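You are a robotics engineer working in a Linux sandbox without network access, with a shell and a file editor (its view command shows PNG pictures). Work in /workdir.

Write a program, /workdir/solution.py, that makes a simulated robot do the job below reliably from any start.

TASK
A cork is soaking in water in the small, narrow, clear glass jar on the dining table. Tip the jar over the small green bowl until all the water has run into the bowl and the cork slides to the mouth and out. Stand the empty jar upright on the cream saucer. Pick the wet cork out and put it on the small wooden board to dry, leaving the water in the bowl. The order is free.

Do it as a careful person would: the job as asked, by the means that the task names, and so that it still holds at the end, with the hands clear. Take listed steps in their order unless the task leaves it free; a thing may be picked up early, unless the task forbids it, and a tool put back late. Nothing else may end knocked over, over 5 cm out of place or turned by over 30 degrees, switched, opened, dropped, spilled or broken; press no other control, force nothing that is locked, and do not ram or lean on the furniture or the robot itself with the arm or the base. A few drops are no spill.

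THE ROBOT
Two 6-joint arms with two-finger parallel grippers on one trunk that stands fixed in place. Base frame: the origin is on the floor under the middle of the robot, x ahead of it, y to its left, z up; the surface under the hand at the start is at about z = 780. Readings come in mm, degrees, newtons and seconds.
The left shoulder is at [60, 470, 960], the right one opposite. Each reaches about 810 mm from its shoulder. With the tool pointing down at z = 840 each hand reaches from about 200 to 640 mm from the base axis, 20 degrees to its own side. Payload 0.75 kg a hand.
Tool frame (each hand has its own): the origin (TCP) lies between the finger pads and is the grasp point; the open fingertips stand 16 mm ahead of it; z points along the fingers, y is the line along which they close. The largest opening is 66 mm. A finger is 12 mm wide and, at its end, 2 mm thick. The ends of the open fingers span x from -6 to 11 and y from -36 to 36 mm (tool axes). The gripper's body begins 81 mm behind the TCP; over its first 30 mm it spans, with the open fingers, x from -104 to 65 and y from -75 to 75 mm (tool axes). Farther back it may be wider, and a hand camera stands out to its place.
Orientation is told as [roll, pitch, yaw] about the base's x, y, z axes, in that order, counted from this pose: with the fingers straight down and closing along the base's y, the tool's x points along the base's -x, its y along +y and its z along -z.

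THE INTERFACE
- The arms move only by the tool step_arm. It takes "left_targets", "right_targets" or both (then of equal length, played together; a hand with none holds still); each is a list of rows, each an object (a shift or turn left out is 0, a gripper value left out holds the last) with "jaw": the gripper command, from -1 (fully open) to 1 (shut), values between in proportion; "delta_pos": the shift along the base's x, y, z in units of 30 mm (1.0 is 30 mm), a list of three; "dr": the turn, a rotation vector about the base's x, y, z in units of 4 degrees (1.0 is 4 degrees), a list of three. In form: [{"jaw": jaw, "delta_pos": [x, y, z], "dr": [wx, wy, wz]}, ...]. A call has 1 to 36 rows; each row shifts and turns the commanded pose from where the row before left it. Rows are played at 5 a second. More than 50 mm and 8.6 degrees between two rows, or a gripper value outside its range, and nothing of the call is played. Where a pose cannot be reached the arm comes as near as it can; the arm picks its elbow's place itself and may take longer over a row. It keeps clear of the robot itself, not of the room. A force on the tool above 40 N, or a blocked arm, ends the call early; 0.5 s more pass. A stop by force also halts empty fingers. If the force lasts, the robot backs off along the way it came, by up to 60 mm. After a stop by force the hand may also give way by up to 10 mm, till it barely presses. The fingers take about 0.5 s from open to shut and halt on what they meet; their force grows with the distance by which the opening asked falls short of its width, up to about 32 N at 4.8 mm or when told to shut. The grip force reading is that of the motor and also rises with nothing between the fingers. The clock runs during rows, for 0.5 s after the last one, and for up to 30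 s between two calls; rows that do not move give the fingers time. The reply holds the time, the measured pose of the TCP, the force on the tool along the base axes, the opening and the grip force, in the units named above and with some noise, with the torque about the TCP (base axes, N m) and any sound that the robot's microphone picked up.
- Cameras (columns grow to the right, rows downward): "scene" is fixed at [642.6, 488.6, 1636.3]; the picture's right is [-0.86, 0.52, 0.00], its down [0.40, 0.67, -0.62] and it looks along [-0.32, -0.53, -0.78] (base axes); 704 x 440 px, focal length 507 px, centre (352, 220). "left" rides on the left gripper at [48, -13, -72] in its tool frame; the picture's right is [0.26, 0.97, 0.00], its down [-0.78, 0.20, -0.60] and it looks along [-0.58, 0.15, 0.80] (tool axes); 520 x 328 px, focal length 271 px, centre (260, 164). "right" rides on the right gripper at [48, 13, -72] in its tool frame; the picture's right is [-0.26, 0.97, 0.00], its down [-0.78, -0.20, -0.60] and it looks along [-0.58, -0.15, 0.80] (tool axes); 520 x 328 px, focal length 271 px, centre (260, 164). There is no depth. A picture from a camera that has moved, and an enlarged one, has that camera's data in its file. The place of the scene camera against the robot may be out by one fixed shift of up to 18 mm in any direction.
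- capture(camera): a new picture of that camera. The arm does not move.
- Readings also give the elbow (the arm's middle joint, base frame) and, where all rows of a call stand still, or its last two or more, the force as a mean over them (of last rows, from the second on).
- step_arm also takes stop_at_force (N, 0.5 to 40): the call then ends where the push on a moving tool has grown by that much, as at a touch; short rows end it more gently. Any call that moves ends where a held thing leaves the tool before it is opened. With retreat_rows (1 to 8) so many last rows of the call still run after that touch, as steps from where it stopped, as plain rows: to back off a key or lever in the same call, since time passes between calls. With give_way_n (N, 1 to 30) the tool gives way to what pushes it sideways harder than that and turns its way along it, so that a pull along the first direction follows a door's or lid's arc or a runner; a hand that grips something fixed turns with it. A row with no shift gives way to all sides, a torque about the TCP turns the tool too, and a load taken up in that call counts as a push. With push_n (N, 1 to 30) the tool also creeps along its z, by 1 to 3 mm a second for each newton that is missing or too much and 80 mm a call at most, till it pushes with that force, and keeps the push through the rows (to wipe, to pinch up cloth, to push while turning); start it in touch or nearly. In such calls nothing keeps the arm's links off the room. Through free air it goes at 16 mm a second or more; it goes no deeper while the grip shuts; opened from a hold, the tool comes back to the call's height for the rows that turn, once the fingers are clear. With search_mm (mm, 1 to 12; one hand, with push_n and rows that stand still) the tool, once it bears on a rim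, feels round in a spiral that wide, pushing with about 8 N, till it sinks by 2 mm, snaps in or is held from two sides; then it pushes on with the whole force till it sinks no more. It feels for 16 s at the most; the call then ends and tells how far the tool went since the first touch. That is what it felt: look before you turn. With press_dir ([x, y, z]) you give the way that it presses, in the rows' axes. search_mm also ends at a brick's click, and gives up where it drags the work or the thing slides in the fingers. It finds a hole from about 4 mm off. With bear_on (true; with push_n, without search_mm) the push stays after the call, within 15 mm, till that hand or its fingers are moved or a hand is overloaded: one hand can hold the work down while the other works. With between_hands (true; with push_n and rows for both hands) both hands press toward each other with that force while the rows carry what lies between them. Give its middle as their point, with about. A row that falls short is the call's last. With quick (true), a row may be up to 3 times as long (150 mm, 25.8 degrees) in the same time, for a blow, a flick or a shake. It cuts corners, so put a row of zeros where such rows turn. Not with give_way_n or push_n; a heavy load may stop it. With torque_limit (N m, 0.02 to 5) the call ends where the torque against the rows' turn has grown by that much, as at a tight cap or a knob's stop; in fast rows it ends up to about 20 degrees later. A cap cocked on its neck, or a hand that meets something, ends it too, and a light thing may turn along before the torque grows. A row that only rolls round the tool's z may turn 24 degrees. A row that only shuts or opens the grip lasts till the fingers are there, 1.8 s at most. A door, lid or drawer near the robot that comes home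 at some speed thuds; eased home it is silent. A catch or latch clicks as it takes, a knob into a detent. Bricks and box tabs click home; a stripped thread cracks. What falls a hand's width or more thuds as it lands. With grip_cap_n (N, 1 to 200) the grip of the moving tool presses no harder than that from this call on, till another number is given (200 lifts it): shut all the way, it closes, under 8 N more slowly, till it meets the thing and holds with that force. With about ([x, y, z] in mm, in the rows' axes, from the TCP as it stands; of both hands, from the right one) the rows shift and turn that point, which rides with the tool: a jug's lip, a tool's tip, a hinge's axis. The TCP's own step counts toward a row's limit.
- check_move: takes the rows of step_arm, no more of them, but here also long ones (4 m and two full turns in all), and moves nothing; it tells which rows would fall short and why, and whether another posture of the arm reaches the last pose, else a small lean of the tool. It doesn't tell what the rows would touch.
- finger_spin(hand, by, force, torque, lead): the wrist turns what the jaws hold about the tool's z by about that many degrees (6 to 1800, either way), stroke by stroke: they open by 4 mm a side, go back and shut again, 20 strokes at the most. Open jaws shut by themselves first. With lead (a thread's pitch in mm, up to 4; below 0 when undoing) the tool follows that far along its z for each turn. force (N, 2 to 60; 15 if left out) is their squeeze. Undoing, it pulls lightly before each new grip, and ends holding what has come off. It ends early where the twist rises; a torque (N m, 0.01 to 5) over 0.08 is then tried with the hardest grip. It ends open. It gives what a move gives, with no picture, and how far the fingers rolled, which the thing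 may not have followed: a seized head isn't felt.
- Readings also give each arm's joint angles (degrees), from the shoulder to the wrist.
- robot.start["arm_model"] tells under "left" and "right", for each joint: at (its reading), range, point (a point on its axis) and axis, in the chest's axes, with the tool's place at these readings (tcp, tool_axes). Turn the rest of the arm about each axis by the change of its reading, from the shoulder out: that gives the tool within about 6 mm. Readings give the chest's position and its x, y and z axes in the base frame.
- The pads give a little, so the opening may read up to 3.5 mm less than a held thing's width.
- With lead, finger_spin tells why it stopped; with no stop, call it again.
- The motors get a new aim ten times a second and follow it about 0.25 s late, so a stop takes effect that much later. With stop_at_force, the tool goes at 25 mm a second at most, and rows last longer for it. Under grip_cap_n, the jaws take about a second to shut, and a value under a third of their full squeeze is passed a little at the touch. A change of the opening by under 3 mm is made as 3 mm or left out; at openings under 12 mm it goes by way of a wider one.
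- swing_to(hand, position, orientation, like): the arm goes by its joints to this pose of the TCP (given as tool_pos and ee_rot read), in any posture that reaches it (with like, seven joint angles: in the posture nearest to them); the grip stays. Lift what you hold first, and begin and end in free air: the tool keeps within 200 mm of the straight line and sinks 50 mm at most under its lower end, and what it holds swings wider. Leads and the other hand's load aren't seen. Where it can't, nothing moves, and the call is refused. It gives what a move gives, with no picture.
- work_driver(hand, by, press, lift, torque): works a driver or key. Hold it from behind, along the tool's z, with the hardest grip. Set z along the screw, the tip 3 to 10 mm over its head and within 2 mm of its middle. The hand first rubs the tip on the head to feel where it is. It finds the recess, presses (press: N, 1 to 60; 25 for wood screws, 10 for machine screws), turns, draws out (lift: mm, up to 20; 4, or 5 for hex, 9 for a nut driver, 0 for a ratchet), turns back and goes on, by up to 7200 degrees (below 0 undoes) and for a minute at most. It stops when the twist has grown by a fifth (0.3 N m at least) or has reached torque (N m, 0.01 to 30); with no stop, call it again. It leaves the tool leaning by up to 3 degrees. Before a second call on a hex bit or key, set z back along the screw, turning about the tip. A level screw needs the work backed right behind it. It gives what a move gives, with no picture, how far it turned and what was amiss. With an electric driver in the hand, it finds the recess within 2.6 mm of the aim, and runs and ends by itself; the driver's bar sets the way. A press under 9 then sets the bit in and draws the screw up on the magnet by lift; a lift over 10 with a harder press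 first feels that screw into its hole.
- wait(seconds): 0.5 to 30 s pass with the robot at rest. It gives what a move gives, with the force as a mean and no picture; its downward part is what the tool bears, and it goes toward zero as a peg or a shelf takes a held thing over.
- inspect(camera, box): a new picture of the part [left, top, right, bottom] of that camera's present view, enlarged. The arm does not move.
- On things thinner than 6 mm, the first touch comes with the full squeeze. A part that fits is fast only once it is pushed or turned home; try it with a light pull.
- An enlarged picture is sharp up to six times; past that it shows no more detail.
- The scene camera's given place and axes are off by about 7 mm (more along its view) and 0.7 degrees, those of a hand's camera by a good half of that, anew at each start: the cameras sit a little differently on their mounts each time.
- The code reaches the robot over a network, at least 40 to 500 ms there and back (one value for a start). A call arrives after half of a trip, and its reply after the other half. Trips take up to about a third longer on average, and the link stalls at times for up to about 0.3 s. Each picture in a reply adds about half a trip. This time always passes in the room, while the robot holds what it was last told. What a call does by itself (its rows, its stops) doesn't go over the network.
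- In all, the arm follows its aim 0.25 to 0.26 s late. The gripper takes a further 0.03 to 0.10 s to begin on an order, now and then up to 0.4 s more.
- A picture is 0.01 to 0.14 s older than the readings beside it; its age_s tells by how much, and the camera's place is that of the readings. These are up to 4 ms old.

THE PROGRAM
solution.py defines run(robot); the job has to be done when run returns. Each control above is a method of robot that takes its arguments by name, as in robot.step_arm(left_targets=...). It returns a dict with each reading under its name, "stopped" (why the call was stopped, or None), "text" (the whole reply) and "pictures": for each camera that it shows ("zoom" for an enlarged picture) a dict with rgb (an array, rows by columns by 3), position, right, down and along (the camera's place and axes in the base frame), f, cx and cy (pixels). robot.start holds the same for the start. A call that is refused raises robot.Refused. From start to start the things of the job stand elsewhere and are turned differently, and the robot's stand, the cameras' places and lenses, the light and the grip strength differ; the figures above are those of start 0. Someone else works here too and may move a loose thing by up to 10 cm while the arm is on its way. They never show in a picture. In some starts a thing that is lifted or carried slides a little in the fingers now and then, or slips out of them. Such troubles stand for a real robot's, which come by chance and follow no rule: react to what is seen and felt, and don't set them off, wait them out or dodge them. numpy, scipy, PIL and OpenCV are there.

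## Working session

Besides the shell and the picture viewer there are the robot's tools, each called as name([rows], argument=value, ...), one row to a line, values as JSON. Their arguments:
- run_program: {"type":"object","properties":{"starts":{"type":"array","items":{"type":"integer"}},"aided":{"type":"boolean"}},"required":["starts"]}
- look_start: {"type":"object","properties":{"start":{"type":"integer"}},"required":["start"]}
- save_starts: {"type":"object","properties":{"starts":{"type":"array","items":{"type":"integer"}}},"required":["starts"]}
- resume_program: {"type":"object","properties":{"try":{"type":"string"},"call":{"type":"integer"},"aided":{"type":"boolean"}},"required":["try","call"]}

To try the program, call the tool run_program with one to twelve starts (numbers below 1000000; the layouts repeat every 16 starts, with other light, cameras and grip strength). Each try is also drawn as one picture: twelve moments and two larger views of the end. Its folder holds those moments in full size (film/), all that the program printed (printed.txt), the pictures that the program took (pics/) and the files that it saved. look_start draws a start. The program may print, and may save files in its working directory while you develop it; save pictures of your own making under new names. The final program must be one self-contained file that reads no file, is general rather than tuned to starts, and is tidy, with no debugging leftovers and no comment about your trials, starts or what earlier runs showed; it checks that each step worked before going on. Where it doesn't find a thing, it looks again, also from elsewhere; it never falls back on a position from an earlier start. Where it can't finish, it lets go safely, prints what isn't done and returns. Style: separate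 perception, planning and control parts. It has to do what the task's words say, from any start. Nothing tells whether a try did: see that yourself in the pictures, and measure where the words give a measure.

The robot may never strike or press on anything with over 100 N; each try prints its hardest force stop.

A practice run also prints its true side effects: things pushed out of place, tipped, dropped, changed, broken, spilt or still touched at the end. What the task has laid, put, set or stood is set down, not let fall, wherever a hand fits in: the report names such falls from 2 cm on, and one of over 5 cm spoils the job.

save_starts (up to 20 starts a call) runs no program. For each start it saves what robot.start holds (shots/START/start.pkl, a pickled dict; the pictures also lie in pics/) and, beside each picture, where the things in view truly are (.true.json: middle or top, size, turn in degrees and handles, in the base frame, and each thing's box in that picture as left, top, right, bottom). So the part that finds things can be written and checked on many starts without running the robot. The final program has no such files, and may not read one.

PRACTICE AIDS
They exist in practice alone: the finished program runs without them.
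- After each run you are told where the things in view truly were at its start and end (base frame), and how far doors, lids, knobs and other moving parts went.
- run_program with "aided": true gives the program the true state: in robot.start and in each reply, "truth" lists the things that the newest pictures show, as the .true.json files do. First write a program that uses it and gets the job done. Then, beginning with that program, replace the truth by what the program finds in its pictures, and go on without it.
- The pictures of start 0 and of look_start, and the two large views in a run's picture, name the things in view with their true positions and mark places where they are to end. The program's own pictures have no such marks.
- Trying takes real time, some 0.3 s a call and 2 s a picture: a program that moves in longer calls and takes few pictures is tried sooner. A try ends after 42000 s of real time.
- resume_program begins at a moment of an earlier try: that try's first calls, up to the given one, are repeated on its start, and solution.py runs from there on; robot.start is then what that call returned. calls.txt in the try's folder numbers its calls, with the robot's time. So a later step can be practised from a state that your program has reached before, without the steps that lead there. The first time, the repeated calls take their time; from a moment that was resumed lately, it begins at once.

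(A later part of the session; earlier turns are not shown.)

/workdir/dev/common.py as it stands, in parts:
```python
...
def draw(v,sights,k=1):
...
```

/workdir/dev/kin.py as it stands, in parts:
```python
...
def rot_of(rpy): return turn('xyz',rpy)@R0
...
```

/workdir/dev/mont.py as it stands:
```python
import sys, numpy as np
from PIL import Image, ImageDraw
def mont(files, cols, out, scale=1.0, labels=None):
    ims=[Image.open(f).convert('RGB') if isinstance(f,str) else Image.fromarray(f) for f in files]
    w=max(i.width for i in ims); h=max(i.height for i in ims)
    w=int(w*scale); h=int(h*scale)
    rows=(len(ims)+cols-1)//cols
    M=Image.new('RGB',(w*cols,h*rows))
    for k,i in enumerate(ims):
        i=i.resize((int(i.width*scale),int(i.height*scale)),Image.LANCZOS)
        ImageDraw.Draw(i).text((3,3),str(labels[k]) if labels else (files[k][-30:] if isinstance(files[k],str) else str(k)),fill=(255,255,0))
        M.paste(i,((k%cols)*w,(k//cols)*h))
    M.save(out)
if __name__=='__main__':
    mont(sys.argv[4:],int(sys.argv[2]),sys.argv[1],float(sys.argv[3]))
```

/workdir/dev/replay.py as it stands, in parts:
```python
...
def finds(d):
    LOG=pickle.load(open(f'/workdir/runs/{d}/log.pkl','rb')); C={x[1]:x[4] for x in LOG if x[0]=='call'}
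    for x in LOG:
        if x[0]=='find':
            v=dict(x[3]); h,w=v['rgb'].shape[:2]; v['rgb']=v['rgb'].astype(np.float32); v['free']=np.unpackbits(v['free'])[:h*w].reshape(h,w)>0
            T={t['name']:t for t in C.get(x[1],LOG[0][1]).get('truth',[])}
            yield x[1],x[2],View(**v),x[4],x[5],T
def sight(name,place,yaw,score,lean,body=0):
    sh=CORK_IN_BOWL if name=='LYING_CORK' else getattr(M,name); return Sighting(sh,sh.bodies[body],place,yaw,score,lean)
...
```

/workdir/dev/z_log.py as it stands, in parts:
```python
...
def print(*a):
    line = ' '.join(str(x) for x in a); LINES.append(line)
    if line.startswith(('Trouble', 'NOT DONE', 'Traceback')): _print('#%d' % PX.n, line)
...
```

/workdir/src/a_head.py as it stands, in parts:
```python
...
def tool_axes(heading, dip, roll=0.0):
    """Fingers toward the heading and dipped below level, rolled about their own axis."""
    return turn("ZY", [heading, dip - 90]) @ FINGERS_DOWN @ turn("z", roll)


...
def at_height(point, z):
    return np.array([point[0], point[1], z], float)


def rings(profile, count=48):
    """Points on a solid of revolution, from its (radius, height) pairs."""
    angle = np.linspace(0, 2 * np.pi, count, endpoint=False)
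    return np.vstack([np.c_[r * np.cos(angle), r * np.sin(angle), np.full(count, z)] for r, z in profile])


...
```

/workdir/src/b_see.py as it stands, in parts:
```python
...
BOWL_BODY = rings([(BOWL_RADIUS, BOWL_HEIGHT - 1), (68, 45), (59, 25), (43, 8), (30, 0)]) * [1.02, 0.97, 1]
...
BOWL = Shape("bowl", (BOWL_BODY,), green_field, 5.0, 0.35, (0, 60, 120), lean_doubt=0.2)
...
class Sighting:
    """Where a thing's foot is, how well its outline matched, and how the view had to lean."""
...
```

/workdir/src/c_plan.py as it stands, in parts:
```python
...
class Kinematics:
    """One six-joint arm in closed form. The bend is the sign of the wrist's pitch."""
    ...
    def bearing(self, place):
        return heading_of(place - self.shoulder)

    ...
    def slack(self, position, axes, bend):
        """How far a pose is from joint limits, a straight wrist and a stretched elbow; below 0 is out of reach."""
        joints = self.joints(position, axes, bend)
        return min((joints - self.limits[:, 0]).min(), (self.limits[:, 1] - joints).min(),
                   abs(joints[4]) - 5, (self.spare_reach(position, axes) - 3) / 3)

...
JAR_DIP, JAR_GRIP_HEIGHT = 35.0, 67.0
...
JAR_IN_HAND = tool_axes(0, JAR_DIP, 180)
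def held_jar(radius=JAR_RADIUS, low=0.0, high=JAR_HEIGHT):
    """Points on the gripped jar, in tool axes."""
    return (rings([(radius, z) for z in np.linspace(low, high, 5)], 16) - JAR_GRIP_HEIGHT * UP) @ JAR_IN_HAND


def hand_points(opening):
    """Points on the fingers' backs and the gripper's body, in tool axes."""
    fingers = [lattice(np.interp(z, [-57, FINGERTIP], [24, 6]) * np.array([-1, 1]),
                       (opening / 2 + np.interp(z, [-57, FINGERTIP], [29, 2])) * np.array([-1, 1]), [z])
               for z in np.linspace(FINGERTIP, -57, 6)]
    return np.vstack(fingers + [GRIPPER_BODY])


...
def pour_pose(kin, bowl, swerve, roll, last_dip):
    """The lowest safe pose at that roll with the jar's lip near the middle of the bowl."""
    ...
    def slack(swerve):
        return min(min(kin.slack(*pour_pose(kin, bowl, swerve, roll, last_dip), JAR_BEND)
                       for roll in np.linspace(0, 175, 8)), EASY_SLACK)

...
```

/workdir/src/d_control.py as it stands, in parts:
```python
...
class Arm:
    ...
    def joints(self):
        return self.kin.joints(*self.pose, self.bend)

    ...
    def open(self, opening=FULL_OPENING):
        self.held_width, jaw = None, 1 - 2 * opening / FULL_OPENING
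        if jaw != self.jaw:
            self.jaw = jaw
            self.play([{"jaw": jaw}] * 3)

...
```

```bash
cd /workdir/dev; cat gt.py; python - <<'E'
import pickle,glob,json
for n in range(16):
    try:
        T=json.load(open(glob.glob(f'/workdir/shots/{n}/pics/*scene.true.json')[0]))
    except Exception as e: print(n,e); continue
    T=T if isinstance(T,list) else T.get('things',T)
    print(n,[(t['name'][:6],t.get('centre',t.get('middle'))[:2]) for t in T if t['name'] in('glass jar','bowl','terracotta bowl','wooden board','saucer')])
E
ls ../shots
```

```text
"""development ground truth: cloth map and true camera poses"""
import numpy as np, cv2, pickle, json
from scipy.spatial.transform import Rotation as Rot
from scipy.optimize import least_squares
from scipy.ndimage import map_coordinates as mc
class Cam:
    def __init__(s,p):
        s.rgb=p.get('rgb'); s.p=np.array(p['position'],float); R=np.array([p['right'],p['down'],p['along']],float)
        u,_,v=np.linalg.svd(R); s.R=u@v; s.f=p['f']; s.c=np.array([p['cx'],p['cy']])-0.5
    def moved(s,x):
        o=Cam.__new__(Cam); o.__dict__=dict(s.__dict__); o.R=s.R@Rot.from_rotvec(np.radians(x[:3])).as_matrix().T; o.p=s.p+x[3:6]; return o
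    def proj(s,P):
        q=(np.asarray(P)-s.p)@s.R.T; return q[...,:2]/np.maximum(q[...,2:],1e-3)*s.f+s.c
    def ray(s,u):
        u=np.asarray(u,float); return np.concatenate([(u-s.c)/s.f,np.ones(u.shape[:-1]+(1,))],-1)@s.R
    def plane(s,u,z):
        d=s.ray(u); return s.p+d*((z-s.p[2])/d[...,2:])
def ring(c,r,z,n=72):
    a=np.linspace(0,2*np.pi,n,endpoint=False); return np.c_[c[0]+r*np.cos(a),c[1]+r*np.sin(a),0*a+z]
def feat(rgb):
    f=cv2.GaussianBlur(rgb.astype(np.float32),(0,0),0.7)+6
    return np.log(f[...,0])-np.log(f[...,1])
def finger_mask(side):
    m=np.zeros((328,520),np.uint8)
    cv2.fillPoly(m,[np.array([[0,50],[195,55],[195,115],[70,328],[0,328]]),np.array([[322,125],[350,100],[520,185],[520,328],[360,328]])],1)
    return (m if side=='left' else m[:,::-1])>0
def hulls(T):
    H=[]
    for t in T:
        c=t['centre']; n=t['name']; z0,z1=t['foot_top_z']
        if n=='glass jar': H.append(np.r_[ring(c,32,z0),ring(c,32,z1+3)])
        if n=='saucer': H.append(np.r_[ring(c,80,781),ring(c,80,798)])
        if n=='bowl': H.append(np.r_[ring(c,55,781),ring(c,76,843)])
        if n=='wooden board': H.append(np.array([[c[0]+i*82,c[1]+j*87,z] for i in(-1,1) for j in(-1,1) for z in (781,801)]))
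    return H
_M=None
def register(cam,side,org,T,x0=None,search=True):
    """org: the jar's starting place (x,y)"""
    global _M
    if _M is None:
        _M=pickle.load(open('/workdir/dev/map.pkl','rb')); f=feat(_M['M']); ok=_M['OK'].astype(np.float32)
        _M['F']={s:cv2.GaussianBlur(f*ok,(0,0),s)/np.maximum(cv2.GaussianBlur(ok,(0,0),s),1e-3) for s in (8,4,2,1)}
    I,J=np.nonzero(_M['OK'][::3,::3]); I*=3; J*=3
    P=np.c_[I+_M['x0']+org[0],J+_M['y0']+org[1],0*I+781.]
    F=feat(cam.rgb); fm=finger_mask(side) if side!='scene' else np.zeros(F.shape,bool); h,w=F.shape
    def sel(x,N):
        c=cam.moved(x); u=c.proj(P); bad=fm.astype(np.uint8)
        for H in hulls(T)+[np.r_[ring((org[0]+334,org[1]-94),110,781),ring((org[0]+334,org[1]-94),175,895)]]:
            if (((H-c.p)@c.R[2])>20).all(): cv2.fillConvexPoly(bad,cv2.convexHull(c.proj(H).astype(np.int32)),1)
        k=np.nonzero((u[:,0]>4)&(u[:,0]<w-5)&(u[:,1]>4)&(u[:,1]<h-5)&((P-c.p)@c.R[2]>20))[0]
        k=k[bad[u[k,1].astype(int),u[k,0].astype(int)]==0]
        return k[::max(1,len(k)//N)]
    def fit(x,s,N=2500,nfev=15):
        k=sel(x,N)
        if len(k)<50: return x,0
        c=cam.moved(x); sc=cam.f/np.median((P[k]-c.p)@c.R[2]); g=(~fm).astype(np.float32)
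        Fs=cv2.GaussianBlur(F*g,(0,0),s*sc*.8)/np.maximum(cv2.GaussianBlur(g,(0,0),s*sc*.8),1e-3); a=_M['F'][s][I[k],J[k]]; a=(a-a.mean())/a.std()
        def res(x):
            u=cam.moved(x).proj(P[k]); b=mc(Fs,[u[:,1],u[:,0]],order=1,output=np.float64,mode='nearest'); b=(b-b.mean())/b.std()
            return np.r_[a-b,x[3:]/12*np.sqrt(s)*.5,x[:3]/5]
        o=least_squares(res,x,loss='soft_l1',f_scale=.5,x_scale=[1,1,1,5,5,5],diff_step=None,max_nfev=nfev)
        return o.x,1-np.mean(o.fun[:-6]**2)/2
    best=None
    starts=[np.zeros(6) if x0 is None else np.array(x0,float)]
    if search: starts+=[np.r_[d,0,0,0] for d in np.r_[np.eye(3)[:2],-np.eye(3)[:2]]*3.5]
    for x in starts:
        for s in (8,4,2): x,q=fit(x,s,1200)
        if best is None or q>best[1]: best=(x,q)
    return fit(best[0],1,5000,30)
R0=np.diag([-1.,1.,-1.])
def rot_of(rpy): return Rot.from_euler('xyz',rpy,degrees=True).as_matrix()@R0
0 [('glass ', [470.0, 70.0]), ('bowl', [402.0, -70.0]), ('saucer', [470.0, 230.0]), ('wooden', [470.0, -280.0])]
1 [('glass ', [420.0, 120.0]), ('bowl', [418.0, -43.0]), ('saucer', [420.0, 280.0]), ('wooden', [420.0, -230.0])]
2 [('glass ', [470.0, 120.0]), ('bowl', [434.0, -22.0]), ('saucer', [470.0, 280.0]), ('wooden', [470.0, -230.0])]
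3 [('glass ', [470.0, 120.0]), ('bowl', [396.0, -33.0]), ('saucer', [470.0, 280.0]), ('wooden', [470.0, -230.0])]
4 [('glass ', [420.0, 70.0]), ('bowl', [401.0, -67.0]), ('saucer', [420.0, 230.0]), ('wooden', [420.0, -280.0])]
5 [('glass ', [420.0, 70.0]), ('bowl', [354.0, -65.0]), ('saucer', [420.0, 230.0]), ('wooden', [420.0, -280.0])]
6 [('glass ', [420.0, 70.0]), ('bowl', [404.0, -85.0]), ('saucer', [420.0, 230.0]), ('wooden', [420.0, -280.0])]
7 [('glass ', [470.0, 20.0]), ('bowl', [400.0, -109.0]), ('saucer', [470.0, 180.0]), ('wooden', [470.0, -330.0])]
8 [('glass ', [470.0, 70.0]), ('bowl', [555.0, -90.0]), ('saucer', [470.0, 230.0]), ('wooden', [470.0, -280.0])]
9 [('glass ', [420.0, 120.0]), ('bowl', [504.0, -34.0]), ('saucer', [420.0, 280.0]), ('wooden', [420.0, -230.0])]
10 [('glass ', [470.0, 70.0]), ('bowl', [403.0, -65.0]), ('saucer', [470.0, 230.0]), ('wooden', [470.0, -280.0])]
11 [('glass ', [470.0, 70.0]), ('bowl', [510.0, -67.0]), ('saucer', [470.0, 230.0]), ('wooden', [470.0, -280.0])]
12 [('glass ', [470.0, 20.0]), ('bowl', [514.0, -120.0]), ('saucer', [470.0, 180.0]), ('wooden', [470.0, -330.0])]
13 [('glass ', [470.0, 20.0]), ('bowl', [367.0, -140.0]), ('saucer', [470.0, 180.0]), ('wooden', [470.0, -330.0])]
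14 [('glass ', [470.0, 20.0]), ('bowl', [404.0, -142.0]), ('saucer', [470.0, 180.0]), ('wooden', [470.0, -330.0])]
15 [('glass ', [520.0, 20.0]), ('bowl', [446.0, -130.0]), ('saucer', [520.0, 180.0]), ('wooden', [520.0, -330.0])]
0
1
10
11
12
13
14
15
2
3
4
5
6
7
8
9
```

```bash
cd /workdir/dev; cat > t_plan2.py <<'E'
from common import *
import S as M
r=pickle.load(open('/workdir/shots/0/start.pkl','rb')); L=Kinematics(r,'left')
def mk(sw_sign,roll_sign):
    M.jar_axes=lambda kin,place,swerve,dip=JAR_DIP,roll=0.: tool_axes(kin.bearing(place)+sw_sign*swerve,dip,180+roll_sign*roll)
BB=rings([(np.interp(z,[0,40,111],[80,120,140]),z) for z in range(0,112,8)]+[(rr,125) for rr in (30,60,90)],120)
from scipy.spatial import cKDTree
for s in range(16):
    TT=json.load(open(f'/workdir/shots/{s}/pics/000_scene.true.json'))['things']; T={t['name']:at_height(t['centre'],781) for t in TT}
    bowl=Sighting(BOWL,BOWL_BODY,T['bowl']); tree=cKDTree(BB+T['glass jar']+[334,-94,0]); out=[]
    for sw in (12,20,30,40):
        mk(1,1); P=[M.pour_pose(L,bowl,sw,ro,6.) for ro in np.linspace(0,175,15)]
        gap=min(tree.query(np.vstack([hand_points(52),held_jar()])@a.T+p)[0].min() for p,a in P)
        out.append('sw%d gap %3.0f slack %3.0f'%(sw,gap,min(L.slack(p,a,-1) for p,a in P)))
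    print(s,(T['bowl']-T['glass jar'])[:2],' | '.join(out))
    if s==0:
        mk(1,1)
        for ro in np.linspace(0,175,8):
            p,a=M.pour_pose(L,bowl,20,ro,6.); print('   ',ro,p-T['bowl'],L.joints(p,a,-1),'tilt %.0f'%np.degrees(np.arccos((a@JAR_IN_HAND[2])[2])))
E
python t_plan2.py; python - <<'E'
import pickle
L=pickle.load(open('/workdir/runs/005_start24/log.pkl','rb'))
seen={}
for x in L:
    if x[0]=='call':
        for t in x[4].get('truth',[]): seen[t['name']]=t
for k,v in seen.items(): print(v)
E
```

```text
0 [ -68. -140.] sw12 gap 152 slack   5 | sw20 gap 153 slack  14 | sw30 gap 157 slack  25 | sw40 gap 163 slack  22
    0.0 [  0.   0. 149.] [ 64.2  34.3  81.3 118.7 -24.7  74.9] tilt 0
    25.0 [ 14.2  11.9 153.8] [ 62.1  33.2  82.3 120.1 -23.1  47.4] tilt 20
    50.0 [ 26.6  19.2 149.7] [ 60.4  33.4  82.7 119.8 -21.4  21.9] tilt 41
    75.0 [ 38.1  19.1 130.6] [ 59.5  36.1  84.4  97.9 -18.8  18.4] tilt 61
    100.0 [ 39.   11.7 118.8] [ 60.4  38.9  86.   69.  -22.   22.4] tilt 84
    125.0 [ 30.    3.4 119.6] [ 62.2  40.5  87.6  54.5 -28.9  12.5] tilt 105
    150.0 [ 18.   -2.4 137.6] [ 64.1  40.   89.3  48.2 -35.7  -6.2] tilt 125
    175.0 [  7.6  -4.7 142.1] [ 65.6  41.4  90.8  42.2 -43.9 -25. ] tilt 139
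1 [  -2. -163.] sw12 gap  91 slack   5 | sw20 gap  91 slack  14 | sw30 gap  94 slack  25 | sw40 gap 100 slack  24
2 [ -36. -142.] sw12 gap 120 slack   5 | sw20 gap 122 slack  14 | sw30 gap 128 slack  25 | sw40 gap 135 slack  25
3 [ -74. -153.] sw12 gap 159 slack   5 | sw20 gap 160 slack  14 | sw30 gap 164 slack  25 | sw40 gap 170 slack  27
4 [ -19. -137.] sw12 gap 103 slack   5 | sw20 gap 104 slack  14 | sw30 gap 108 slack  25 | sw40 gap 114 slack  23
5 [ -66. -135.] sw12 gap 149 slack   5 | sw20 gap 149 slack  14 | sw30 gap 153 slack  25 | sw40 gap 158 slack  26
6 [ -16. -155.] sw12 gap 103 slack   5 | sw20 gap 103 slack  14 | sw30 gap 105 slack  24 | sw40 gap 111 slack  19
7 [ -70. -129.] sw12 gap 153 slack   5 | sw20 gap 153 slack  14 | sw30 gap 157 slack  20 | sw40 gap 163 slack  13
8 [  85. -160.] sw12 gap  14 slack   7 | sw20 gap  16 slack   7 | sw30 gap  19 slack   7 | sw40 gap  27 slack  -4
9 [  84. -154.] sw12 gap   8 slack   5 | sw20 gap   8 slack  14 | sw30 gap  13 slack  20 | sw40 gap  19 slack  13
10 [ -67. -135.] sw12 gap 150 slack   5 | sw20 gap 151 slack  14 | sw30 gap 156 slack  25 | sw40 gap 162 slack  23
11 [  40. -137.] sw12 gap  46 slack   6 | sw20 gap  47 slack  15 | sw30 gap  53 slack  10 | sw40 gap  62 slack   7
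12 [  44. -140.] sw12 gap  49 slack   7 | sw20 gap  50 slack   7 | sw30 gap  56 slack   7 | sw40 gap  63 slack  -2
13 [-103. -160.] sw12 gap 189 slack   5 | sw20 gap 189 slack  14 | sw30 gap 191 slack  16 | sw40 gap 195 slack  10
14 [ -66. -162.] sw12 gap 153 slack   6 | sw20 gap 153 slack  15 | sw30 gap 155 slack  10 | sw40 gap 160 slack   7
15 [ -74. -150.] sw12 gap 159 slack   6 | sw20 gap 159 slack  11 | sw30 gap 163 slack   8 | sw40 gap 170 slack   7
{'name': 'glass jar', 'centre': [467.0, 233.0, 833.0], 'size': [52.0, 52.0, 95.0], 'yaw': -76.0, 'tilt': 0, 'foot_top_z': [786.0, 881.0]}
{'name': 'bowl', 'centre': [558.0, -87.0, 811.0], 'size': [140.0, 133.0, 61.0], 'yaw': -13.0, 'tilt': 0, 'foot_top_z': [781.0, 842.0]}
{'name': 'saucer', 'centre': [470.0, 230.0, 789.0], 'size': [150.0, 150.0, 17.0], 'yaw': -90.0, 'tilt': 0, 'foot_top_z': [781.0, 798.0]}
{'name': 'wooden board', 'centre': [470.0, -280.0, 791.0], 'size': [160.0, 150.0, 20.0], 'yaw': -90.0, 'tilt': 0, 'foot_top_z': [781.0, 801.0]}
{'name': 'bread loaf', 'centre': [816.0, -22.0, 872.0], 'corners': [[887.0, -51.0, 871.0], [781.0, 51.0, 863.0], [750.0, 0.0, 867.0], [854.0, -95.0, 871.0]], 'top_z': 913.0}
{'name': 'terracotta bowl', 'centre': [804.0, -24.0, 836.0], 'size': [280.0, 280.0, 111.0], 'yaw': -90.0, 'tilt': 0, 'foot_top_z': [781.0, 892.0]}
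{'name': 'stale round loaf', 'centre': [803.0, -24.0, 814.0], 'size': [164.0, 164.0, 52.0], 'yaw': -90.0, 'tilt': 0, 'foot_top_z': [788.0, 840.0]}
{'name': 'table cloth', 'centre': [796.0, -19.0, 770.0], 'corners': [[1378.0, -200.0, 762.0], [994.0, 512.0, 773.0], [264.0, 202.0, 759.0], [563.0, -512.0, 770.0]], 'top_z': 785.0, 'own_corners': [[264.0, 68.0, 596.0], [733.0, -509.0, 557.0], [1381.0, -111.0, 645.0], [855.0, 513.0, 601.0]], 'lies_open': 0.87}
{'name': 'cork', 'centre': [664.0, -235.0, 792.0], 'size': [23.0, 23.0, 40.0], 'yaw': 7.0, 'tilt': 90, 'foot_top_z': [778.0, 806.0]}
```

```bash
cd /workdir/dev; grep -n "" ../runs/005_start24/printed.txt | sed -n 52,112p | cut -c1-190
```

```text
52:      true glass jar [467. 233. 837.] tilt 0 yaw -76.0
53:#27 l t=60.1 n=1 [460.9 228.  863.2] err [ 1.6  0.7 -2.7] dq [ 0.   0.5 -0.1  1.5  0.  -1.6] way -++--+ F [1.9, -1.5, 5.2] w 47.0
54:      true glass jar [467. 233. 834.] tilt 0 yaw -76.0
55:#28 l t=61.3 n=1 [460.9 228.  859.2] err [ 1.5  0.8 -1.9] dq [-0.   0.4 -0.   1.2 -0.1 -1.4] way -++--+ F [0.7, -1.1, 7.3] w 47.0
56:#29 l t=62.5 n=1 [460.9 228.  855.2] err [2.1 0.2 1.5] dq [-0.1  0.1  0.   1.5 -0.5 -1.4] way -++--+ F [-0.1, -0.7, 8.6] w 47.0
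57:#30 jaw 65.9 0.1 [463.1, 228.2, 856.7]
58:#31 l t=67.0 n=5 [439.5 256.9 897.1] err [ 2.8 -0.3  0.2] dq [-0.1  0.4 -0.3  1.  -0.4 -1. ] way --+-++ F [9.9, -3.8, -10.7] w 65.9
59:#32 l t=68.8 n=4 [442.3 256.6 951. ] err [-0.1  0.3  0.7] dq [-0.1 -0.1  0.1  0.3 -0.2 -0.7] way ----++ F [1.8, 1.0, -9.0] w 65.9
60:#33   find jar 0.58 b0 [460.7 230.3 788.7] yaw -2 lean [ 2.1 -0.9] moved [-0.2  2.3  0.4] 0.07s
61:#34 l t=71.2 n=4 [ 442.2  256.9 1008. ] err [0.9 0.7 0.2] dq [ 0.  -0.  -0.1 -0.4  0.3  0.3] way -----+ F [2.6, -2.6, -9.2] w 65.9
62:#35 l t=73.1 n=5 [ 490.4  378.5 1048. ] err [-0.4 -0.7 -0.1] dq [-0.1  0.   0.   0.5 -0.3 -0.5] way -----+ F [1.1, -1.5, -8.3] w 65.9
63:#36 r t=76.3 n=11 [ 506.1 -123.7  971. ] err [-4.2  1.7 -5.9] dq [ 0.3  0.1  0.9  0.4 -0.4  0.2] way ++---- F [-16.7, -13.8, -3.8] w 65.9
64:      mount right [-2.4 -0.3  7.5] 0.65
65:#37   find bowl 0.75 b0 [549.9 -89.4 774.9] yaw 12 lean [ 0. -0.] moved [ 2.8  2.4 -6.1] 0.14s
66:#38 r t=78.6 n=3 [ 529.4 -105.3  899.9] err [-0.2  0.9  1. ] dq [-0.   0.3 -0.8  0.4  0.8 -0.5] way -+---- F [-19.5, -13.7, -0.9] w 65.9
67:      mount right [-2.3 -0.3  7.2] 0.69
68:#39   find bowl 0.81 b0 [558.1 -87.3 770.8] yaw 64 lean [0. 0.] moved [ 8.1  2.1 -4.1] 0.11s
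69:#40   find cork 0.69 b0 [572.1 -88.9 775.8] yaw 85 lean [ 0. -0.] moved [14.  -1.6 -0. ] 0.30s
70:#41 r t=83.2 n=9 [ 571.3 -105.8  878.1] err [ 0.7 -0.8 -1.3] dq [-0.1  0.4 -0.6  0.1  0.6 -0.3] way -+-+-- F [-12.6, -8.2, 2.7] w 65.9
71:#42   find cork 0.92 b0 [569.3 -87.8 776. ] yaw 85 lean [-0.  0.] moved [-2.8  1.1  0.2] 0.35s
72:#43 jaw 40.0 0.2 [572.4, -106.2, 875.5]
73:#44 r t=87.1 n=2 [569.3 -87.8 831.3] err [-1.4  0.6  1.2] dq [ 0.1 -0.3  0.3 -0.1 -0.1 -0.3] way ++---+ F [-4.5, -4.2, 5.3] w 40.0
74:#45   find cork 0.61 b0 [570.2 -86.7 776. ] yaw 85 lean [-0. -0.] moved [ 1.   1.1 -0. ] 0.33s
75:      true bowl [557. -88. 811.] tilt 0 yaw -13.0
76:#46 r t=89.7 n=4 [567.3 -86.6 800.3] err [2.2 0.8 7.9] dq [-0.2 -0.7 -0.   0.4 -0.1 -0.4] way +++--+ F [-0.5, -0.3, 11.8] w 40.0
77:#47 r t=90.9 n=1 [567.3 -86.6 796.3] err [ 3.1  1.4 11.9] dq [-0.1 -1.1  0.1  0.3 -0.2 -0.3] way +++--+ F [-4.3, -4.8, 13.6] w 39.6
78:#48 r t=92.1 n=1 [567.3 -86.6 808.2] err [2.3 0.9 0.4] dq [-0.1  0.3 -0.5  0.3 -0.2 -0.4] way ++--++ F [-20.3, -16.4, 3.2] w 40.0
79:      true cork [570. -95. 796.] tilt 90 yaw -7.0
80:#49 jaw 21.5 14.2 [569.4, -85.5, 807.8]
81:      true cork [572. -94. 887.] tilt 91 yaw -8.0
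82:#50 r t=96.7 n=7 [569.4 -85.5 906. ] err [ 1.5  1.  -8.3] dq [ 0.   1.4 -1.2 -0.1  0.4  0.3] way +---++ F [-2.5, -2.5, -8.6] w 21.5
83:      true cork [ 454. -367.  930.] tilt 91 yaw -7.0
84:#51 r t=100.9 n=11 [ 452.1 -352.4  931. ] err [-0.7 -3.5 10. ] dq [-0.4 -1.5 -0.2 -0.4  1.  -0.1] way --+++- F [14.2, 4.3, -1.6] w 21.5
85:#52   find board 0.37 b0 [ 540.4 -240.1  779.4] yaw 39 lean [0.  0.2] moved [86.6 76.3 -1.6] 0.21s
86:      true cork [ 539. -277.  890.] tilt 90 yaw -7.0
87:#53 r t=103.5 n=5 [ 539.1 -268.1  909.4] err [-2.1  1.7 -7.7] dq [ 0.1  0.5  0.8  0.9 -1.1 -0.8] way ++--++ F [-16.1, -6.3, -1.8] w 21.5
88:#54   find board 0.25 b0 [ 584.4 -199.9  780.4] yaw 42 lean [-0.2  0.3] moved [44.  40.2  1. ] 0.18s
89:      true cork [ 541. -286.  920.] tilt 90 yaw -8.0
90:#55 r t=105.5 n=2 [ 538.8 -276.1  931. ] err [0.2 0.5 0.8] dq [ 0.   0.2 -0.6 -0.1  0.8  0.5] way ----++ F [-2.1, 0.6, -8.4] w 21.5
91:#56   find board 0.32 b0 [ 576.8 -165.4  780.9] yaw 85 lean [-0.4  0.2] moved [36.4 74.7 -0.1] 0.21s
92:      true cork [ 542. -287.  930.] tilt 90 yaw -7.0
93:#57 r t=107.4 n=1 [ 539.  -275.6  941. ] err [ 1.  -0.7  0.7] dq [-0.1  0.  -0.1  0.1 -0.  -0.3] way ----++ F [-2.0, -0.2, -10.0] w 21.5
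94:      true cork [ 539. -307.  969.] tilt 91 yaw -9.0
95:#58 r t=108.8 n=2 [ 537.9 -296.1  981. ] err [-0.4  0.1 -0.9] dq [ 0.3  0.   0.1 -1.  -0.1  1.2] way ---++- F [-0.5, 0.3, -9.7] w 21.5
96:#59   find board 0.28 b0 [ 599.  -206.1  780.2] yaw 145 lean [-0.2  0.1] moved [58.6 34.  -0.8] 0.18s
97:#60   find board 0.79 b0 [ 453.9 -316.2  781. ] yaw 89 lean [0. 0.] moved [   3.9 -316.2    0. ] 2.14s
98:      true cork [ 453. -385.  975.] tilt 91 yaw -8.0
99:#61 r t=114.0 n=5 [ 451.3 -372.2  981. ] err [-0.4 -1.3  5.5] dq [-0.1 -0.5 -0.5 -0.5  0.8  0.4] way --++-- F [15.4, 3.9, 1.8] w 21.5
100:#62   find board 0.40 b0 [ 488.1 -267.2  776.8] yaw 114 lean [ 0.7 -0.5] moved [34.2 49.  -4.2] 0.19s
101:      true cork [ 486. -307.  890.] tilt 90 yaw -7.0
102:#63 r t=116.5 n=5 [ 486.8 -295.2  906.8] err [-3.4 -1.3 -5.2] dq [-0.1  0.   1.1  0.6 -0.7 -1.1] way ++---+ F [-13.5, -5.7, 0.9] w 21.5
103:#64   find board 0.44 b0 [ 548.1 -232.1  775. ] yaw 41 lean [ 0.1 -0.1] moved [60.  35.1 -1.8] 0.19s
104:      true cork [ 550. -277.  919.] tilt 90 yaw -7.0
105:#65 r t=118.9 n=3 [ 546.4 -268.1  931. ] err [ 1.1  1.  -0.9] dq [ 0.1  0.1  0.1 -0.1 -0.5  0.3] way ++--++ F [-17.6, -7.3, -3.1] w 21.5
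106:#66   find board 0.29 b0 [ 557.3 -225.7  780.3] yaw 42 lean [0.2 0. ] moved [ 9.2  6.4 -0.7] 0.22s
107:      true cork [ 549. -276.  928.] tilt 90 yaw -7.0
108:#67 r t=120.7 n=1 [ 547.5 -267.1  941. ] err [-0.4  1.1 -1.3] dq [ 0.   0.2 -0.   0.3  0.  -0.3] way +---++ F [-1.0, 0.0, -9.3] w 21.5
109:      true cork [ 550. -298.  970.] tilt 90 yaw -8.0
110:#68 r t=122.1 n=2 [ 545.5 -288.   981. ] err [2.7 0.4 0. ] dq [-0.   0.6 -0.9 -0.1  0.4  0.5] way ---++- F [-2.5, 0.8, -9.2] w 21.5
111:#69   find board 0.33 b0 [ 594.6 -196.3  781.1] yaw 32 lean [-0.2  0. ] moved [46.5 35.7  0.1] 0.21s
112:#70   find board 0.81 b0 [ 453.9 -316.4  781. ] yaw 89 lean [0. 0.] moved [   3.9 -316.4    0. ] 2.28s
```

```bash
cd /workdir/dev; cat replay.py evalf.py; python - <<'E'
from common import *
ims=[];labs=[]
for d in ['16','18','19','21','23','24','27','28','29','31']:
    L=pickle.load(open(f'/workdir/runs/005_start{d}/log.pkl','rb'))
    F=[x for x in L if x[0]=='find' and x[2]=='BOARD' and x[3]['pivot'] is not None]
    for x in F[:1]+F[-1:]:
        ims.append(x[3]['rgb']); labs.append(f'{d} #{x[1]} {x[5][2]:.2f}')
mont(ims,4,'m0.png',0.8,labs)
E
```

```text
"""replay logged finds with the present perception code: replay.py filter run..."""
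from common import *
import S as M
def finds(d):
    LOG=pickle.load(open(f'/workdir/runs/{d}/log.pkl','rb')); C={x[1]:x[4] for x in LOG if x[0]=='call'}
    for x in LOG:
        if x[0]=='find':
            v=dict(x[3]); h,w=v['rgb'].shape[:2]; v['rgb']=v['rgb'].astype(np.float32); v['free']=np.unpackbits(v['free'])[:h*w].reshape(h,w)>0
            T={t['name']:t for t in C.get(x[1],LOG[0][1]).get('truth',[])}
            yield x[1],x[2],View(**v),x[4],x[5],T
def sight(name,place,yaw,score,lean,body=0):
    sh=CORK_IN_BOWL if name=='LYING_CORK' else getattr(M,name); return Sighting(sh,sh.bodies[body],place,yaw,score,lean)
def fixz(s,near):
    if s.shape is CORK_IN_BOWL and near[2]<798: return at_height(near,786)
    if s.shape is CORK_IN_BOWL: s.shape=CORK_ON_BOARD
    return near
if __name__=='__main__':
    ims=[];lab=[]; redo=sys.argv[1].endswith('+'); want=sys.argv[1].strip('+').split(',')
    for d in sys.argv[2:]:
        for n,name,v,(near,radius,a,k),(place,yaw,score,lean,*rest),T in finds(d):
            if not any(w in name for w in want) or v.pivot is None: continue
            s=sight(name,place,yaw,score,lean,*rest)
            if redo: near=fixz(s,near); s=find(v,s.shape,near,radius); print(d,n,name,'%.2f -> %.2f'%(score,s.score),s.place-place,s.lean)
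            ims.append(draw(v,[s])); lab.append(f'{d} #{n}')
    mont(ims,4,'/workdir/dev/m0.png',min(.9,(5*328/(328*((len(ims)+3)//4)))**.5),lab)
"""errors of the finds against cloth-registered cameras: evalf.py filter[+] run..."""
from replay import *
def truecam(d,n,v,T,org,side):
    f=f'/workdir/runs/{d}/gt.pkl'; G=pickle.load(open(f,'rb')) if os.path.exists(f) else {}
    c=gt.Cam(dict(rgb=v.rgb,position=v.position,right=v.axes[0],down=v.axes[1],along=v.axes[2],f=v.focal,cx=v.centre[0]+.5,cy=v.centre[1]+.5))
    if n not in G:
        old=gt.finger_mask; gt.finger_mask=lambda s:~v.free
        G[n]=gt.register(c,side,org,[t for t in T.values() if 'foot_top_z' in t]); gt.finger_mask=old; pickle.dump(G,open(f,'wb'))
    return c.moved(G[n][0]),G[n][1]
if __name__=='__main__':
  redo=sys.argv[1].endswith('+'); want=sys.argv[1].strip('+').split(',')
  for d in sys.argv[2:]:
    s0=int(d.split('start')[1])%16; T={t['name']:t for t in json.load(open(f'/workdir/shots/{s0}/pics/000_scene.true.json'))['things']}; org=np.array(T['glass jar']['centre'])
    for n,name,v,(near,radius,a,k),(place,yaw,score,lean,*rest),Tn in finds(d):
        T.update(Tn)
        if not any(w in name for w in want) or v.pivot is None: continue
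        s=sight(name,place,yaw,score,lean,*rest)
        if redo: near=fixz(s,near); s=find(v,s.shape,near,radius)
        t,q=truecam(d,n,v,T,org,'left'); l=v.leaned(s.lean); back=lambda P:t.p+t.R.T@(l.axes@(P-l.position))
        P=s.points(); mid=at_height(s.place,(P[:,2].max()+s.place[2])/2); tl=turn_between(v.axes.T,t.R.T)
        print(d,'#%d'%n,name,'%.2f'%s.score,'err',back(mid)-T[NAMES[s.shape.name]]['centre'],'dist %.0f'%np.linalg.norm(mid-v.position),'body',[i for i,b in enumerate(s.shape.bodies) if b is s.body][0],'lean',np.array(s.lean),'true',tl,'pivot err',t.p+t.R.T@(v.axes@(v.pivot-v.position))-v.pivot,'q %.2f'%q)
```

View /workdir/dev/m0.png

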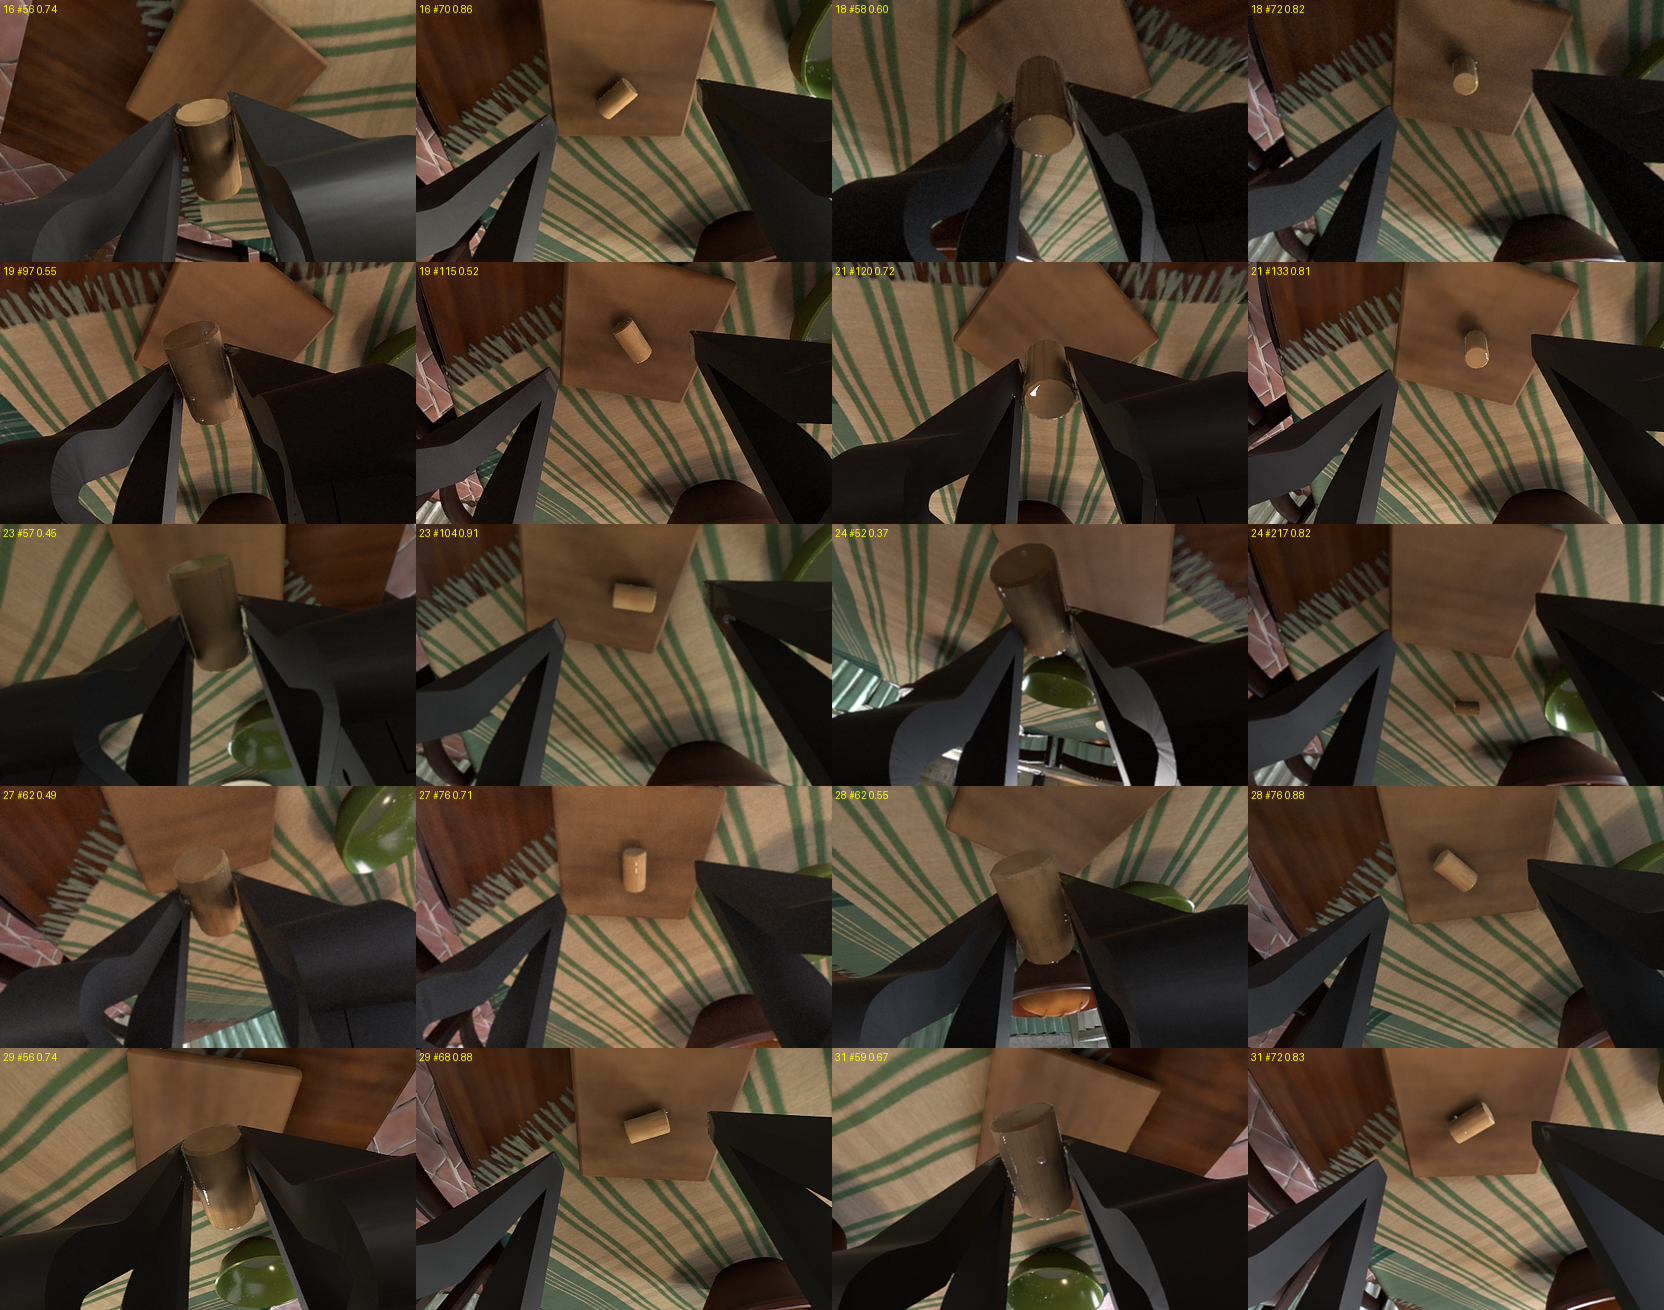

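```bash
cd /workdir/dev; cat > an_cork.py <<'E'
from common import *
for d in sys.argv[1:]:
    L=pickle.load(open(f'/workdir/runs/{d}/log.pkl','rb')); last=None; T={}; bowl0=None; print('==',d); prevw=66
    for x in L:
        if x[0]=='find' and x[3]['pivot'] is not None and x[2] in('CORK_IN_BOWL',): last=x
        if x[0]=='find' and x[3]['pivot'] is not None and x[2]=='BOWL': lb=x
        if x[0]=='call':
            for t in x[4].get('truth',[]): T[t['name']]=t
            if x[2]=='step_arm' and 'right_targets' in x[3] and last is not None:
                r=x[4]
                if x[3].get('grip_cap_n'):
                    A=gt.rot_of(r['right_ee_rot']); b=T['bowl']; c=T['cork']
                    print('  grip #%d w %.1f tcp-seenfoot'%(x[1],r['right_gripper_width']),np.array(r['right_tool_pos'])-last[5][0],'body',last[5][4],'score %.2f'%last[5][2],'tooltilt %.0f'%np.degrees(np.arccos(-A[2,2])),'| before: cork-bowl',np.array(c0['centre'])-at_height(b0['centre'],781),'tilt',c0['tilt'],'| bowl moved',np.array(b['centre'])-b0['centre'],b['yaw']-b0['yaw'],'seen bowl z %.0f'%lb[5][0][2]); last=None
            if x[2]=='capture' and 'bowl' in T and 'cork' in T: b0,c0=T['bowl'],T['cork']
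E
python an_cork.py 005_start{16,18,19,21,23,24,27,28,29,31} | cut -c1-230; grep -h "mount right" ../runs/005_start*/printed.txt | tr '\n' ';' | tr -s ' '
```

```text
== 005_start16
  grip #53 w 22.0 tcp-seenfoot [-0.8 -1.4 13.1] body 0 score 0.82 tooltilt 1 | before: cork-bowl [11. 11. 17.] tilt 90 | bowl moved [3. 0. 0.] 2.0 seen bowl z 781
== 005_start18
  grip #55 w 21.8 tcp-seenfoot [-0.6  0.7 25.7] body 2 score 0.66 tooltilt 6 | before: cork-bowl [-14.  -3.  17.] tilt 90 | bowl moved [-3.  0.  0.] 0.0 seen bowl z 780
== 005_start19
  grip #94 w 20.7 tcp-seenfoot [-0.3  3.7 14.3] body 0 score 0.85 tooltilt 0 | before: cork-bowl [ -3. -12.  16.] tilt 90 | bowl moved [0. 0. 0.] 0.0 seen bowl z 784
== 005_start21
  grip #117 w 21.4 tcp-seenfoot [ 0.1  0.8 28.3] body 2 score 0.82 tooltilt 0 | before: cork-bowl [ 5. 15. 24.] tilt 180 | bowl moved [0. 0. 0.] 0.0 seen bowl z 788
== 005_start23
  grip #54 w 19.9 tcp-seenfoot [-0.   2.  13.1] body 0 score 0.65 tooltilt 1 | before: cork-bowl [-2.  4. 17.] tilt 90 | bowl moved [8. 2. 0.] 0.0 seen bowl z 782
== 005_start24
  grip #49 w 21.5 tcp-seenfoot [-0.8  1.2 31.8] body 0 score 0.61 tooltilt 24 | before: cork-bowl [13. -2. 16.] tilt 90 | bowl moved [3. 3. 0.] 0.0 seen bowl z 771
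== 005_start27
  grip #59 w 21.6 tcp-seenfoot [-1.8 -4.7 22.4] body 0 score 0.83 tooltilt 18 | before: cork-bowl [ 6. 14. 17.] tilt 90 | bowl moved [0. 0. 0.] 0.0 seen bowl z 779
== 005_start28
  grip #59 w 19.5 tcp-seenfoot [-0.4 -1.5 18.7] body 0 score 0.51 tooltilt 16 | before: cork-bowl [23. 10. 23.] tilt 118 | bowl moved [13. -7.  0.] 22.0 seen bowl z 776
== 005_start29
  grip #53 w 21.8 tcp-seenfoot [ 3.   2.9 14.6] body 0 score 0.72 tooltilt 0 | before: cork-bowl [-12.  -9.  16.] tilt 90 | bowl moved [-1. -1.  0.] 0.0 seen bowl z 785
== 005_start31
  grip #56 w 21.7 tcp-seenfoot [-1.1 -0.1 17.5] body 0 score 0.87 tooltilt 0 | before: cork-bowl [ 3.  0. 16.] tilt 90 | bowl moved [7. 5. 0.] -1.0 seen bowl z 779
 mount right [ 5.4 -0.2 -2.5] 0.88; mount right [ 4.5 0.3 -0.2] 0.91; mount right [ 3.6 -1.8 -6. ] 0.92; mount right [ 3.5 1.7 -9. ] 0.95; mount right [ 4.4 -1.7 -6.6] 0.93; mount right [-2.1 -5. -7.2] 1.00; mount right [-2.4 -0.3 7.5] 0.65; mount right [-2.3 -0.3 7.2] 0.69; mount right [ 2.1 -2.7 -2.7] 0.95; mount right [ 3.3 1.4 -0.8] 0.64; mount right [ 3. 1.2 -0.9] 0.73; mount right [ 5.8 -0.5 -8.3] 0.83; mount right [ 5.9 -0.6 -8.6] 0.89; mount right [ 5.7 -0.5 -8. ] 0.95; mount right [ 1.8 0.7 -1. ] 0.96; mount right [-0. -4.5 -0.5] 0.99; mount right [0.8 0.2 2.7] 0.93;
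```

```bash
cd /workdir/dev; sed -i 's/near=fixz(s,near); //' replay.py evalf.py; python - <<'E'
from replay import *
ims=[];lab=[]
for d in ['16','18','19','21','23','24','25','27','28','29','31']:
    F=[f for f in finds('005_start'+d) if f[1]=='CORK_IN_BOWL'][:3]
    for n,name,v,_,(place,yaw,score,lean,*rest),T in [F[0],F[2]]:
        ims.append(draw(v,[sight(name,place,yaw,score,lean,*rest)])[:260,60:460]); lab.append(f'{d} #{n}')
mont(ims,4,'m0.png',1.0,lab)
E
```

```text
(no output)
```

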